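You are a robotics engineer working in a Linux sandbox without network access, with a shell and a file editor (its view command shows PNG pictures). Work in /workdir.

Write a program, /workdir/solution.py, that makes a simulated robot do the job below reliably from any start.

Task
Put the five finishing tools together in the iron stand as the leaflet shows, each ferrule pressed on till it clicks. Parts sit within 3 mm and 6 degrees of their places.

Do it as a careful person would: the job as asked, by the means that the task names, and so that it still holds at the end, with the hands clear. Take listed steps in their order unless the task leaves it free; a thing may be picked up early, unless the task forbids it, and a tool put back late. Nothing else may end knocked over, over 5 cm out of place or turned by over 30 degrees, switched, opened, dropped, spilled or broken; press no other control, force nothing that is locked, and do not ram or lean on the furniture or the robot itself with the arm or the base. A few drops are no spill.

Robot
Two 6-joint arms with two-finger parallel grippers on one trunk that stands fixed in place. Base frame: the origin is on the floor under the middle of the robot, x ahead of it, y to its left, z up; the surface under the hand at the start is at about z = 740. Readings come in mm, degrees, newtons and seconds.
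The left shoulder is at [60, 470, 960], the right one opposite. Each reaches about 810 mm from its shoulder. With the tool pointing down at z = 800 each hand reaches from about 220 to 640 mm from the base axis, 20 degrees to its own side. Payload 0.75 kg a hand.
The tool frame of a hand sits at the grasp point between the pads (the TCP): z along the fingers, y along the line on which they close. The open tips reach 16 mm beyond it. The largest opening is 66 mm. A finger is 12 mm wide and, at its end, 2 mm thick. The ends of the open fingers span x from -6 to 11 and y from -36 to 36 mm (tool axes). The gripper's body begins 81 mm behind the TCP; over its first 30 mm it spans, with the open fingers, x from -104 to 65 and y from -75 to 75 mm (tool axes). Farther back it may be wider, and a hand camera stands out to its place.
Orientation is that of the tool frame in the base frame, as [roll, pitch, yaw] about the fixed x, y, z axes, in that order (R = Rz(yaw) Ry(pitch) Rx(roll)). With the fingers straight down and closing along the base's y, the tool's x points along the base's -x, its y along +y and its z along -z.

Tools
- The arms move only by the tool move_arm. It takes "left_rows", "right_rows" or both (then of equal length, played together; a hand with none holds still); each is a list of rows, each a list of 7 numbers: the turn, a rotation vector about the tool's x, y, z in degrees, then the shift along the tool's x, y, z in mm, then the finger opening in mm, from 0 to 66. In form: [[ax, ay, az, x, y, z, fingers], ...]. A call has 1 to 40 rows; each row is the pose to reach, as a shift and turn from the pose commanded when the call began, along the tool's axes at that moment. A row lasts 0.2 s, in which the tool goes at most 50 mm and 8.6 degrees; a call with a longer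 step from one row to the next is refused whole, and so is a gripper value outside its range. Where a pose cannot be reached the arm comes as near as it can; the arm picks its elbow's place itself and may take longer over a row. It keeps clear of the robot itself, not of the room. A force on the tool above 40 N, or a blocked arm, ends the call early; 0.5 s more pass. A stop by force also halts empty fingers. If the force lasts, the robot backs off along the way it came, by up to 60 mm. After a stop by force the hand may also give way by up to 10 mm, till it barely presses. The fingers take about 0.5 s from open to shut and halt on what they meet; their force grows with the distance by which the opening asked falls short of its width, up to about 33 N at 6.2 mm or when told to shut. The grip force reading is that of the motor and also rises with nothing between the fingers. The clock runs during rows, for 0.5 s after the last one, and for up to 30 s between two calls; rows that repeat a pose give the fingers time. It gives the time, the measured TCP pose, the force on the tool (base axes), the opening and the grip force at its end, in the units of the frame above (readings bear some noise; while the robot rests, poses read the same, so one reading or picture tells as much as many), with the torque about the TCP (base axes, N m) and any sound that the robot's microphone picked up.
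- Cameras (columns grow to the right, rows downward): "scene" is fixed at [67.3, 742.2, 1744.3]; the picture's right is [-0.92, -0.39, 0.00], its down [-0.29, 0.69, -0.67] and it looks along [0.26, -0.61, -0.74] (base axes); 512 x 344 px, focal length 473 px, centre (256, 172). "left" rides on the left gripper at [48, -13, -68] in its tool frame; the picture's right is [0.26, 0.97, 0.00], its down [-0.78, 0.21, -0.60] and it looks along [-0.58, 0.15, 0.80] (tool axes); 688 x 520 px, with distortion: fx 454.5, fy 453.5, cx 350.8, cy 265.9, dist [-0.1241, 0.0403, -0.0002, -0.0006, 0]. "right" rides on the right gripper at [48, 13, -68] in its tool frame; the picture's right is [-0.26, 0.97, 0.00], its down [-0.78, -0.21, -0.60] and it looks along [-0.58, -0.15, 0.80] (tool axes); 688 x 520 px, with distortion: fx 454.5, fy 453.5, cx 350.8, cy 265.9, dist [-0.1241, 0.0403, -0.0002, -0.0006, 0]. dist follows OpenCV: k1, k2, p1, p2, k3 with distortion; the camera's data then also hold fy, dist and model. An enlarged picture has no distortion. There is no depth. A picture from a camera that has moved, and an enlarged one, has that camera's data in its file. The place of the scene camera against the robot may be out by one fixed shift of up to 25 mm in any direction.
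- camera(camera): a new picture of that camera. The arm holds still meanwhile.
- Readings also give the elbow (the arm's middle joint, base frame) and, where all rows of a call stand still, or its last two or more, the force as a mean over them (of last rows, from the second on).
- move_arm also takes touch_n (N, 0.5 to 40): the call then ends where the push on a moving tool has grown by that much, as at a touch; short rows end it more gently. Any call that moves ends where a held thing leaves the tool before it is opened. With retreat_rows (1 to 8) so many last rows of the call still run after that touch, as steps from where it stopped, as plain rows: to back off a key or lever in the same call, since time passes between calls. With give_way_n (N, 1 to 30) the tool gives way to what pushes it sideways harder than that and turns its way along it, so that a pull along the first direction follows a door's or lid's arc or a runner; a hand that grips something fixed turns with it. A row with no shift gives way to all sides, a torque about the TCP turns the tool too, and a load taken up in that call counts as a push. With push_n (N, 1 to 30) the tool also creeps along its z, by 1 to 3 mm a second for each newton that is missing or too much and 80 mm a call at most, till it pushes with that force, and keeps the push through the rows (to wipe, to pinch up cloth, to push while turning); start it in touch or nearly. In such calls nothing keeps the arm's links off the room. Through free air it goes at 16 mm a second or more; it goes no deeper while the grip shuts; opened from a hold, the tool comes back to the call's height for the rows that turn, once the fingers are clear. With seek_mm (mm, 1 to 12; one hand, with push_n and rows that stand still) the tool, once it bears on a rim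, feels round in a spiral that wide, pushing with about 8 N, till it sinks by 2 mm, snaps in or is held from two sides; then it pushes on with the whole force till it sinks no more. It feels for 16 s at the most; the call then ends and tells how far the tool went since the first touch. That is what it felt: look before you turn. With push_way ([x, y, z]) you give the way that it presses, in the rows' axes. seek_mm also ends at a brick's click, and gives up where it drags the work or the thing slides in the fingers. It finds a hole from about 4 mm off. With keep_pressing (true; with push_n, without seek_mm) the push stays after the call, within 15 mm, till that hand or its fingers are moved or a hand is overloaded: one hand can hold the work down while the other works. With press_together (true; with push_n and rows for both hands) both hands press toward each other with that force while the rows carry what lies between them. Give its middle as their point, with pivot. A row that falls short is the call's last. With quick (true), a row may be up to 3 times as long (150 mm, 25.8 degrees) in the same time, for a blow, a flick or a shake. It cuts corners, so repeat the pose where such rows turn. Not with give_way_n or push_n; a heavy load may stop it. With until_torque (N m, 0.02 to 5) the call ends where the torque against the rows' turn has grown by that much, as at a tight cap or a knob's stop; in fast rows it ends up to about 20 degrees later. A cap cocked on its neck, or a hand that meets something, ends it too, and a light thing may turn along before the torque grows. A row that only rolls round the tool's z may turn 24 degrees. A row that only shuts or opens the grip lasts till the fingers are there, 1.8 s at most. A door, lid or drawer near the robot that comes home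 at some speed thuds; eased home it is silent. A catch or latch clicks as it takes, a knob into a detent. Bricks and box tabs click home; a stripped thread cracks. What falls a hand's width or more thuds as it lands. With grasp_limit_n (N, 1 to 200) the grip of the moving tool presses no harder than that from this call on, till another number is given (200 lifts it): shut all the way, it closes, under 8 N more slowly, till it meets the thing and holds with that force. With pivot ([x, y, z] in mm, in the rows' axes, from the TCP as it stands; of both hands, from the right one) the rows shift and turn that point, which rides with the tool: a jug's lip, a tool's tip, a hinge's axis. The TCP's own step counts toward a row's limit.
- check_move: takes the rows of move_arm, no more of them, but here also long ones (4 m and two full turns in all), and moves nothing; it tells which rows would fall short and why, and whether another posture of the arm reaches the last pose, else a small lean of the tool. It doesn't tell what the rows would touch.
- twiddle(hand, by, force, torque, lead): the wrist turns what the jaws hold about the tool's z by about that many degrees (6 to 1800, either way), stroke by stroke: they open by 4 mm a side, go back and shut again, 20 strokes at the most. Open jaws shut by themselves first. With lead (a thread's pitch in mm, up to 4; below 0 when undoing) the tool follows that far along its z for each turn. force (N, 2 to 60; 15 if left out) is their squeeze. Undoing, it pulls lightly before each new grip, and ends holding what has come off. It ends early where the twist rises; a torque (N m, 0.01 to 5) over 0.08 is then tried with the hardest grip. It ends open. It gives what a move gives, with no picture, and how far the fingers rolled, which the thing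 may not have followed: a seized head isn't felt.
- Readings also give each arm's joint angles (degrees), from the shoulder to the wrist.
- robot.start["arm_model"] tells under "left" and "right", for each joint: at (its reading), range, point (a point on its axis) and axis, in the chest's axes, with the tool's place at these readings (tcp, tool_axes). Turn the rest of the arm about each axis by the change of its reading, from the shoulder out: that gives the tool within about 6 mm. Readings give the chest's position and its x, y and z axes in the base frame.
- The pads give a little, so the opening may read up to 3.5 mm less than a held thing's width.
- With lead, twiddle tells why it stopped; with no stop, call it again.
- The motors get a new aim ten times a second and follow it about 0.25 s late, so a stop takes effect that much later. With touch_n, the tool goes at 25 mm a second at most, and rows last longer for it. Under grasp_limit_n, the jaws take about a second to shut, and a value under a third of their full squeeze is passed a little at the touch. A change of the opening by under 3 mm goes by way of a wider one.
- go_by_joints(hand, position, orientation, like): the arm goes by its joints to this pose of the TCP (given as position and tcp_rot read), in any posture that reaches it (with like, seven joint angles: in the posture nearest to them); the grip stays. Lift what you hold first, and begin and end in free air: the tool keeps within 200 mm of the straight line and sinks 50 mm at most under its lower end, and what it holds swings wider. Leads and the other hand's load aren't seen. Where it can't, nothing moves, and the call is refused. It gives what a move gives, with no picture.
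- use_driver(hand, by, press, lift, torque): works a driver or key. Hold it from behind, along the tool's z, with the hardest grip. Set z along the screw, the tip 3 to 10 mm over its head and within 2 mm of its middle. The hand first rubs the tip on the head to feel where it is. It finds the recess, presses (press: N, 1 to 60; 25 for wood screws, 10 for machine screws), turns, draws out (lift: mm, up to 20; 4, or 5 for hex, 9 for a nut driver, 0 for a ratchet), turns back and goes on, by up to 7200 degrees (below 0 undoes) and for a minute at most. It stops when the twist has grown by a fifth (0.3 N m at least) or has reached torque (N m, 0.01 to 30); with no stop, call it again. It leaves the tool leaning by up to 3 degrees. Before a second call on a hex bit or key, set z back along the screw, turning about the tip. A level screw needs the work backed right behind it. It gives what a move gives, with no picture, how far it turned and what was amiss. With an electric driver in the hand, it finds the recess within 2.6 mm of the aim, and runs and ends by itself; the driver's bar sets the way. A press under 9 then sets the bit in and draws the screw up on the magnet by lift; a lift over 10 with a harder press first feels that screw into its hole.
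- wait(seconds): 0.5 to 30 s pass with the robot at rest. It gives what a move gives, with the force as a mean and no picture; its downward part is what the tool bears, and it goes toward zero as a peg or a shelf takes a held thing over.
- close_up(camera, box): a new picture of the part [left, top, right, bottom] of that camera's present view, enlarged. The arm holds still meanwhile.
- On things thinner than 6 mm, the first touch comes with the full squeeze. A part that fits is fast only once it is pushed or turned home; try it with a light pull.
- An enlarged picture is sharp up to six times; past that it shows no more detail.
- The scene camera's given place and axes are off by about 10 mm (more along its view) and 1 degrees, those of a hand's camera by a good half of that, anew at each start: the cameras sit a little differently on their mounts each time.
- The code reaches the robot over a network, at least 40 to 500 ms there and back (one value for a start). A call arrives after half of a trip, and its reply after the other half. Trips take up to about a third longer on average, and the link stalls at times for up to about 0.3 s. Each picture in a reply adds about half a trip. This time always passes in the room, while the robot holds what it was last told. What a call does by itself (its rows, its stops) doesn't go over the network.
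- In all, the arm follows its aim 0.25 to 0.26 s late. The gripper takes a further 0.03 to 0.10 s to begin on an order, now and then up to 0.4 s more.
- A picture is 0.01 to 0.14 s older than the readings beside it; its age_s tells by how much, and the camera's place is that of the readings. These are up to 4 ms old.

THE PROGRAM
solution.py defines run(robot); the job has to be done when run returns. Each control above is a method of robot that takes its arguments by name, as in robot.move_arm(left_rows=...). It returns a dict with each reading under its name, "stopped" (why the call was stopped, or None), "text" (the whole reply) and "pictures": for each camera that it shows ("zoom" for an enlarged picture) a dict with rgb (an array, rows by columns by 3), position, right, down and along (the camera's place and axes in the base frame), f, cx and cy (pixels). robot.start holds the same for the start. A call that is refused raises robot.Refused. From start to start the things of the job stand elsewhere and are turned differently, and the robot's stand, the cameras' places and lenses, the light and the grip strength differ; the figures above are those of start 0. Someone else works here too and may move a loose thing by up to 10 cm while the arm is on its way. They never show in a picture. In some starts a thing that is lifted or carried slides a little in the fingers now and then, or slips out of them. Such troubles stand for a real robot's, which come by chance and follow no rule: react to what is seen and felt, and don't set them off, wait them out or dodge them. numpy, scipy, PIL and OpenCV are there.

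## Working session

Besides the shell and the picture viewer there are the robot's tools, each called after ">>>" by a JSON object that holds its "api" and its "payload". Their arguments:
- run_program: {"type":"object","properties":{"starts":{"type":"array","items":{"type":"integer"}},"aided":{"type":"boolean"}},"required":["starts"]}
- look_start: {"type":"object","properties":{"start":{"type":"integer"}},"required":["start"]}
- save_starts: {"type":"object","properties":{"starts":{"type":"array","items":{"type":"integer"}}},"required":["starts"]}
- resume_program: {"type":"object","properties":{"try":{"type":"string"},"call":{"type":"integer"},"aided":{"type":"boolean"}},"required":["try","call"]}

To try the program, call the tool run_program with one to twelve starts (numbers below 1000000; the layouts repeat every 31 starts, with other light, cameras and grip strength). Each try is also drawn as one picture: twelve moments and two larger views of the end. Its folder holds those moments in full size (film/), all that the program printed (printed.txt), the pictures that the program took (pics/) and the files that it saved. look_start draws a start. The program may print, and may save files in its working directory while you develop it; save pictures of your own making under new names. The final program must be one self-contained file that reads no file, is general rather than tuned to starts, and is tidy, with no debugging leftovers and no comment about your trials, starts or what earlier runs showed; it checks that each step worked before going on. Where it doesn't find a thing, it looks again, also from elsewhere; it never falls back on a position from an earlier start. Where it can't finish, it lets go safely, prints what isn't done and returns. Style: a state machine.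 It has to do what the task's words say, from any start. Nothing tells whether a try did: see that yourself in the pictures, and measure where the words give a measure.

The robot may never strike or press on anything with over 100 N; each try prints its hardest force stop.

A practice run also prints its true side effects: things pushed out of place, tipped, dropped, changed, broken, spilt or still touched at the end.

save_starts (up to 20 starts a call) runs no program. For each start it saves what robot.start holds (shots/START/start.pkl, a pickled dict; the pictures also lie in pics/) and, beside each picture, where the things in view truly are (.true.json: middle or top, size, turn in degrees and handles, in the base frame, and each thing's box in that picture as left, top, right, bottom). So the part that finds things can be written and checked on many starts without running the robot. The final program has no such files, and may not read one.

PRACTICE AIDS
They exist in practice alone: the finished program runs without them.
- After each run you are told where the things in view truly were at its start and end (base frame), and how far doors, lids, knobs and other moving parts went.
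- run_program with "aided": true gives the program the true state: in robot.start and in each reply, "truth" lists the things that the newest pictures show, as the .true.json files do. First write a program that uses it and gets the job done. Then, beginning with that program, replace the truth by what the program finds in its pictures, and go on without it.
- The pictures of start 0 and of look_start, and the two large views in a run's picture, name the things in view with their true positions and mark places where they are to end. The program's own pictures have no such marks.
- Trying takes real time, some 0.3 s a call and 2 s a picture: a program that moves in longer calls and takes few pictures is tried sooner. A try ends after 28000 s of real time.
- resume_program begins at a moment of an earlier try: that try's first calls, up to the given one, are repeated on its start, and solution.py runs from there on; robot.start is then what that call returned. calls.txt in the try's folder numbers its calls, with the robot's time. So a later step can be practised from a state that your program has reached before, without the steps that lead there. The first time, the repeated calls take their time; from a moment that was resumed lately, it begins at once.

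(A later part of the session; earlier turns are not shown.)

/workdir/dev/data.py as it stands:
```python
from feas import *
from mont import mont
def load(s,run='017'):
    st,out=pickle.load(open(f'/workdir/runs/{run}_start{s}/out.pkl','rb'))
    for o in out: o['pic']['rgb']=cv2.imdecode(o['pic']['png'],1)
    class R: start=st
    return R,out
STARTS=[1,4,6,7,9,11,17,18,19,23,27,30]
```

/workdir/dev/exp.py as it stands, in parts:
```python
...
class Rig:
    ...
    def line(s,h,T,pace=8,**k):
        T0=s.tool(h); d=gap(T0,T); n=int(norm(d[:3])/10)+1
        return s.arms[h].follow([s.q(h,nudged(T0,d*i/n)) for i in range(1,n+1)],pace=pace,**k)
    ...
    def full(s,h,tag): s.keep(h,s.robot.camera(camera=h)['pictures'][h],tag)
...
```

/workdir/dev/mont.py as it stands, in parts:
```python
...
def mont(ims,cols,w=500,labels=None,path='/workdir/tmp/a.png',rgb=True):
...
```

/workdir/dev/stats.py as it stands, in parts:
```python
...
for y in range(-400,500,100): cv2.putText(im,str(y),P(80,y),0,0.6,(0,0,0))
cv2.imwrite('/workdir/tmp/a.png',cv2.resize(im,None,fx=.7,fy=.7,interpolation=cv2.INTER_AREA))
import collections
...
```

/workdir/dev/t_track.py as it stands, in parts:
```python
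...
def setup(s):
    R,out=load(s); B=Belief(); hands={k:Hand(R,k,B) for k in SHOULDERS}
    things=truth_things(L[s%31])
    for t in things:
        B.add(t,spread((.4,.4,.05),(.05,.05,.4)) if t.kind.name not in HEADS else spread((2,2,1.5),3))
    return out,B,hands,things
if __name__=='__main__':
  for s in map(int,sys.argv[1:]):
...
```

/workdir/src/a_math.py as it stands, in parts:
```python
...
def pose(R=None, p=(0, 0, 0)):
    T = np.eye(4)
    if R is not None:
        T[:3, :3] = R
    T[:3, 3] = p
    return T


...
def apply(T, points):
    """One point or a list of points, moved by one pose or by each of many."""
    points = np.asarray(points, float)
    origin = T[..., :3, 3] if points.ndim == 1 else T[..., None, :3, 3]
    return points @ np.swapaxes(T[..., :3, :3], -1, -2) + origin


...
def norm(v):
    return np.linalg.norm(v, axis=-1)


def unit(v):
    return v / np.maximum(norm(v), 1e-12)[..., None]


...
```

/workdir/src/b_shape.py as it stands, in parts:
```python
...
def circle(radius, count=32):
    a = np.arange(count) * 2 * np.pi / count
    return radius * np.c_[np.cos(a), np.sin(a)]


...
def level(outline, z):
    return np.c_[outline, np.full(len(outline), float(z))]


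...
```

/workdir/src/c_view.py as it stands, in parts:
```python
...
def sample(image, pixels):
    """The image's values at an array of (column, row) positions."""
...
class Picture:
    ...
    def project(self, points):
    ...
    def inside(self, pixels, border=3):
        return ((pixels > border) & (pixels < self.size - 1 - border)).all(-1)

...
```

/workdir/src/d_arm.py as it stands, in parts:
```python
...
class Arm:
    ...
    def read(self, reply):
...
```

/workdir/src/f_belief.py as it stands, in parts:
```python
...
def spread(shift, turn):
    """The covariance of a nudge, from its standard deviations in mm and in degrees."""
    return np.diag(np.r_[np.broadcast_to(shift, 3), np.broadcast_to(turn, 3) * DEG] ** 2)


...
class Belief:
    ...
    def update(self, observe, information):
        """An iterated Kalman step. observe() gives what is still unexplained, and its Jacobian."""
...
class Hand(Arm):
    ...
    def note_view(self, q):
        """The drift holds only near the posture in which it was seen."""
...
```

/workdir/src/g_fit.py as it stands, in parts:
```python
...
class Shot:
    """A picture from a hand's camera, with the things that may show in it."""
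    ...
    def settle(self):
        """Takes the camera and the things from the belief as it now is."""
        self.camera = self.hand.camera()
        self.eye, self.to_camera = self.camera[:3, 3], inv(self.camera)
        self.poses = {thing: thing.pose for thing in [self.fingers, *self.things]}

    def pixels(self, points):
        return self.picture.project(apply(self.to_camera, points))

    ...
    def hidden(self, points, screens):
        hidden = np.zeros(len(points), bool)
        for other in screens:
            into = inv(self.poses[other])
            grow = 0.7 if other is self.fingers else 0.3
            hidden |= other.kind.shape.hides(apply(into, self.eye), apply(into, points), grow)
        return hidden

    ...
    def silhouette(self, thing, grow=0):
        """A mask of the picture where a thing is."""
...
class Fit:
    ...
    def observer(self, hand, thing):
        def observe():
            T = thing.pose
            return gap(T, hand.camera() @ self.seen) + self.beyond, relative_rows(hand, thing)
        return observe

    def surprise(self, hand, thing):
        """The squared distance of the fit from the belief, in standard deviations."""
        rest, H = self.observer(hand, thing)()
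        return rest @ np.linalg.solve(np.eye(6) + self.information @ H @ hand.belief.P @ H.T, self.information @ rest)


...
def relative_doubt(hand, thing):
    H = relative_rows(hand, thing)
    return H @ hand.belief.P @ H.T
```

```bash
cd /workdir/dev; export OMP_NUM_THREADS=1; cat > t_col.py <<'E'
from t_track import *
S={}; TB=[]
for s in STARTS:
    out,B,hands,things=setup(s); tb=[]; state=[]
    for i,o in enumerate(out):
        h=hands[o['side']]; h.q=o['q']; h.width=o['w']
        sh=Shot(h,o['pic'],things); h.note_view(sh.q); sh.settle(); ok=[]
        first=sum(p['side']==o['side'] for p in out[:i])<2
        for t in [sh.fingers]*first+sorted(things,key=lambda t:-t.kind.shape.radius):
            f=sh.fit(t,relative_doubt(h,t)*2+spread(.2,.2),3 if first else 1)
            if f and f.agreement>.5 and f.count>25 and f.surprise(h,t)<60: B.update(f.observer(h,t),f.information); sh.settle(); ok.append(t)
        im=np.log(cv2.GaussianBlur(sh.picture.rgb.astype(np.float32),(0,0),1)+4)
        ch=np.dstack([im[...,0]-im[...,1],im[...,2]-im[...,1],im[...,1]])
        fm=sh.silhouette(sh.fingers,3)
        g=(ch[...,0]<0)&(ch[...,1]<-.05)&(ch[...,2]>4)&~fm
        if g.sum()<20000: continue
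        ref=np.median(ch[g],0); tb.append(ref); ch=ch-ref
        S.setdefault('finger',[]).append(ch[sh.silhouette(sh.fingers)][::300])
        ms={t:sh.silhouette(t) for t in things}; allm=sum(m.astype(int) for m in ms.values())
        for t in ok:
            if t is sh.fingers: continue
            m=cv2.erode((ms[t]&(allm==1)&~fm).view(np.uint8),np.ones((3,3)))>0
            S.setdefault(t.name if t.kind.name not in HEADS else 'head',[]).append(ch[m][::5])
            if t.kind is HANDLE:
                u=sh.pixels(apply(t.pose,level(circle(5.5,12),90))); u=u[sh.picture.inside(u)]
                if len(u): S.setdefault('tenon',[]).append(sample(ch,u)[sample(fm.view(np.uint8),u)==0])
            if t.kind is FERRULE:
                u=sh.pixels(apply(t.pose,level(circle(8.8,12),13.5))); u=u[sh.picture.inside(u)]
                if len(u): S.setdefault('rim',[]).append(sample(ch,u)[sample(fm.view(np.uint8),u)==0])
        near=cv2.dilate((allm>0).view(np.uint8),np.ones((21,21)))&~cv2.dilate((allm>0).view(np.uint8),np.ones((7,7)))
        S.setdefault('near',[]).append(ch[(near>0)&~fm][::30]); S.setdefault('table',[]).append(ch[g][::300])
        S.setdefault('bright',[]).append(ch[(ch[...,0]>.05)&(ch[...,2]>-.3)&(allm==0)][::100])
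    tb=np.array(tb); print(s,len(tb),np.median(tb,0),tb.std(0))
    pickle.dump((B,hands,things),open(f'/workdir/tmp/tracked{s}.pkl','wb')) if 0 else None
import matplotlib; matplotlib.use('Agg'); import matplotlib.pyplot as P
fig,ax=P.subplots(1,2,figsize=(15,7))
col={'red handle':'r','yellow handle':'y','green handle':'g','blue handle':'b','white handle':'pink','head':'orange','tenon':'brown','ferrule':'c','rim':'m','stand':'k','table':'lime','near':'olive','bright':'gray','finger':'navy'}
for k,c in col.items():
    v=np.concatenate(S[k]); print(k,np.percentile(v,[5,25,50,75,95],axis=0).T.round(2).tolist())
    v=v[np.random.permutation(len(v))[:700]]; ax[0].plot(v[:,0],v[:,1],'.',c=c,ms=2); ax[1].plot(v[:,0],v[:,2],'.',c=c,ms=2)
P.tight_layout(); P.savefig('/workdir/tmp/a.png',dpi=85)
E
python t_col.py
```

```text
1 20 [-0.05 -0.19  5.05] [ 0.00  0.01  0.08]
4 20 [-0.09 -0.20  5.16] [ 0.07  0.04  0.11]
6 20 [-0.04 -0.22  5.14] [ 0.01  0.01  0.07]
7 20 [-0.12 -0.24  5.03] [ 0.03  0.02  0.08]
9 20 [-0.06 -0.28  5.02] [ 0.00  0.02  0.09]
11 20 [-0.03 -0.22  5.20] [ 0.01  0.01  0.06]
17 20 [-0.04 -0.22  4.98] [ 0.01  0.02  0.09]
18 20 [-0.05 -0.22  5.01] [ 0.01  0.01  0.09]
19 20 [-0.07 -0.23  4.93] [ 0.01  0.01  0.15]
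23 20 [-0.05 -0.28  5.06] [ 0.02  0.01  0.06]
27 20 [-0.07 -0.23  5.04] [ 0.02  0.01  0.08]
30 20 [-0.10 -0.18  4.94] [ 0.02  0.01  0.07]Traceback (most recent call last):
  File "/workdir/dev/t_col.py", line 35, in <module>
    import matplotlib; matplotlib.use('Agg'); import matplotlib.pyplot as P
    ^^^^^^^^^^^^^^^^^
ModuleNotFoundError: No module named 'matplotlib'
```

```bash
cd /workdir/dev; export OMP_NUM_THREADS=1; python - <<'E'
s=open('t_col.py').read()
s=s[:s.index('import matplotlib')].replace("print(s,len(tb),np.median(tb,0),tb.std(0))","pass")+'''
col={'red handle':(255,0,0),'yellow handle':(230,230,0),'green handle':(0,130,0),'blue handle':(0,0,255),'white handle':(255,170,200),'head':(255,140,0),'tenon':(140,70,20),'ferrule':(0,220,220),'rim':(220,0,220),'stand':(0,0,0),'table':(0,255,0),'near':(130,130,0),'bright':(150,150,150),'finger':(0,0,110)}
A=np.full((2,600,800,3),255,np.uint8)
for a in A:
    for g in np.arange(-2,2.1,.5):
        cv2.line(a,(int(400+g*250),0),(int(400+g*250),600),(225,225,225)); cv2.line(a,(0,int(200-g*200)),(800,int(200-g*200)),(225,225,225))
for k,c in col.items():
    v=np.concatenate(S[k]); print(k,*[' '.join('%.2f'%x for x in r)+' |' for r in np.percentile(v,[5,25,50,75,95],axis=0).T])
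    for p in v[np.random.permutation(len(v))[:600]]:
        for j in (0,1): cv2.circle(A[j],(int(400+p[0]*250),int(200-p[1+j]*200)),1,c,-1)
mont(list(A),2,760)
'''
open('t_col.py','w').write(s)
E
python t_col.py
```

```text
red handle 0.34 0.61 1.12 1.36 1.52 | -1.14 -0.95 -0.69 -0.40 -0.18 | -1.84 -1.57 -1.35 -0.95 0.05 |
yellow handle 0.24 0.31 0.34 0.36 0.39 | -2.42 -2.11 -1.53 -0.76 -0.18 | -0.85 -0.49 -0.30 -0.13 0.14 |
green handle -1.20 -0.90 -0.62 -0.20 0.39 | -1.52 -1.16 -0.86 -0.55 -0.24 | -1.22 -0.89 -0.69 -0.49 0.03 |
blue handle -1.20 -0.89 -0.49 0.08 0.36 | -0.37 0.12 0.60 0.75 0.81 | -1.62 -1.25 -1.02 -0.65 0.15 |
white handle 0.09 0.13 0.15 0.20 0.37 | -0.47 -0.13 -0.01 0.04 0.07 | -0.77 -0.32 -0.12 0.06 0.22 |
head 0.19 0.27 0.33 0.36 0.42 | -1.98 -1.36 -0.98 -0.61 -0.20 | -0.93 -0.60 -0.26 -0.07 0.25 |
tenon 0.24 0.30 0.33 0.35 0.38 | -0.32 -0.25 -0.19 -0.13 -0.06 | -0.06 0.06 0.13 0.20 0.28 |
ferrule -0.04 0.01 0.07 0.10 0.13 | -0.21 -0.07 0.01 0.09 0.16 | -0.96 -0.60 -0.35 0.04 0.38 |
rim 0.06 0.09 0.10 0.11 0.13 | 0.05 0.08 0.10 0.13 0.18 | -0.17 0.01 0.15 0.31 0.47 |
stand -0.02 0.12 0.15 0.17 0.35 | -0.29 -0.00 0.11 0.14 0.17 | -2.91 -1.49 -0.84 -0.65 -0.33 |
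table -0.02 -0.01 -0.00 0.01 0.02 | -0.05 -0.01 -0.00 0.01 0.03 | -0.38 -0.09 -0.00 0.05 0.13 |
near -0.03 -0.01 0.00 0.01 0.04 | -0.10 -0.03 -0.01 0.00 0.02 | -0.51 -0.24 -0.12 -0.02 0.08 |
bright 0.10 0.13 0.15 0.16 0.33 | -0.21 0.09 0.11 0.12 0.16 | -0.19 0.07 0.23 0.36 0.49 |
finger 0.07 0.20 0.26 0.33 0.43 | -0.79 -0.60 -0.46 -0.28 0.00 | -2.50 -2.01 -1.74 -1.48 -0.23 |
```

View /workdir/tmp/a.png

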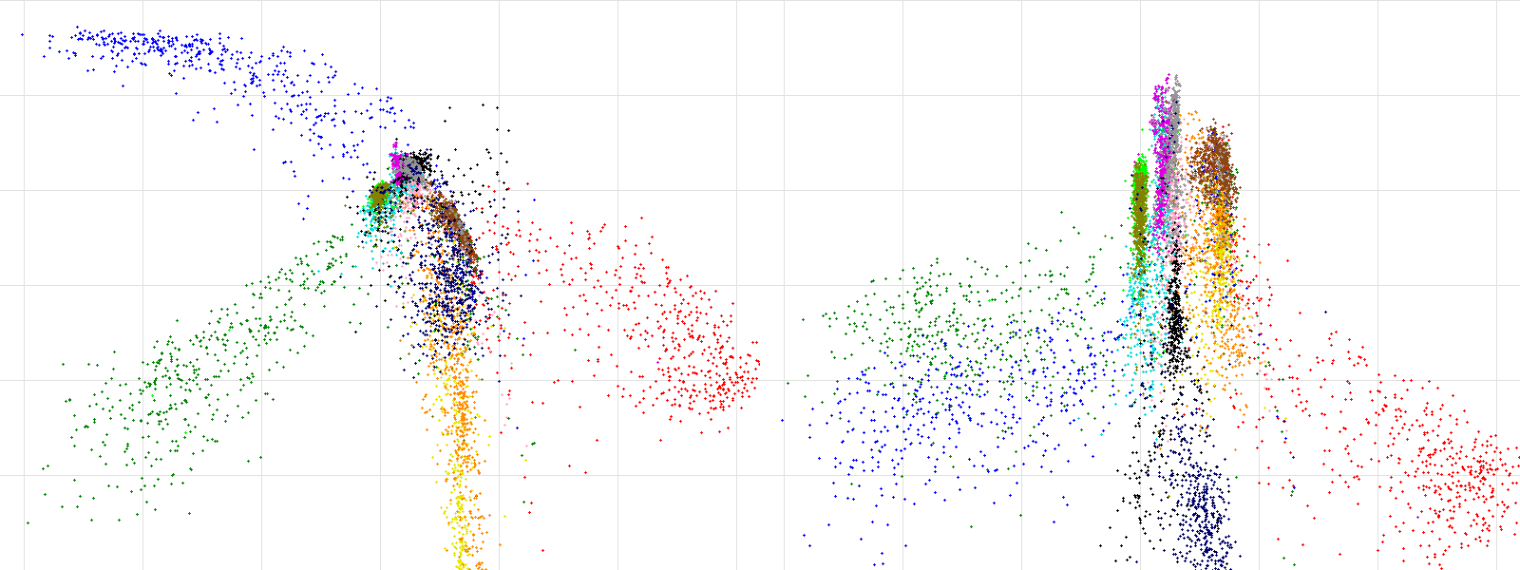

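```bash
cd /workdir/dev; export OMP_NUM_THREADS=1; cat > t_mos.py <<'E'
from t_track import *
def tracked(s):
    out,B,hands,things=setup(s); shots=[]
    for i,o in enumerate(out):
        h=hands[o['side']]; h.q=o['q']; h.width=o['w']
        sh=Shot(h,o['pic'],things); h.note_view(sh.q); sh.settle(); shots.append(sh)
        first=sum(p['side']==o['side'] for p in out[:i])<2
        for t in [sh.fingers]*first+sorted(things,key=lambda t:-t.kind.shape.radius):
            f=sh.fit(t,relative_doubt(h,t)*2+spread(.2,.2),3 if first else 1)
            if f and f.agreement>.5 and f.count>25 and f.surprise(h,t)<60: B.update(f.observer(h,t),f.information); sh.settle()
    for sh in shots: sh.hand.q=sh.q; sh.settle()
    return shots,things
def mosaic(shots,z,step=1.5):
    X,Y=np.meshgrid(np.arange(850,0,-step),np.arange(620,-480,-step),indexing='ij'); Pn=np.dstack([X,Y,X*0+z]); acc=[]
    for sh in shots:
        sh.hand.q=sh.q; C=apply(sh.to_camera,Pn.reshape(-1,3)); u=sh.picture.project(C); ok=sh.picture.inside(u)&(C[:,2]>.6*norm(C))&(sample(sh.silhouette(sh.fingers,4).view(np.uint8),u)==0)
        v=sample(sh.picture.rgb,u).astype(np.float32); v[~ok]=np.nan; acc.append(v.reshape(*X.shape,3))
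    im=np.nan_to_num(np.nanmean(acc,0)).astype(np.uint8)
    for x in range(100,850,100): cv2.putText(im,str(x),(0,int((850-x)/step)),0,.4,(255,0,255)); cv2.line(im,(25,int((850-x)/step)),(50,int((850-x)/step)),(255,0,255))
    return im
if __name__=='__main__':
    import warnings; warnings.simplefilter('ignore')
    shots,things=tracked(4); ims=[mosaic(shots,740),mosaic(shots,800)]
    st=things[0]; X,Z=np.meshgrid(np.arange(-130,-60,.25),np.arange(40,-5,-.25)); Pn=apply(st.pose,np.dstack([X,X*0-24,Z]).reshape(-1,3))
    sh=min(shots,key=lambda sh:(unit(sh.eye-Pn.mean(0))@st.pose[:3,1])+9*(not sh.picture.inside(sh.pixels(Pn.mean(0)),30) or sh.hidden(Pn[::500],[t for t in sh.poses if t is not st]).any()))
    ims[1][:180,-280:]=sample(sh.picture.rgb,sh.pixels(Pn)).reshape(*X.shape,3)
    mont(ims,2,760)
E
python t_mos.py
```

```text
(no output)
```

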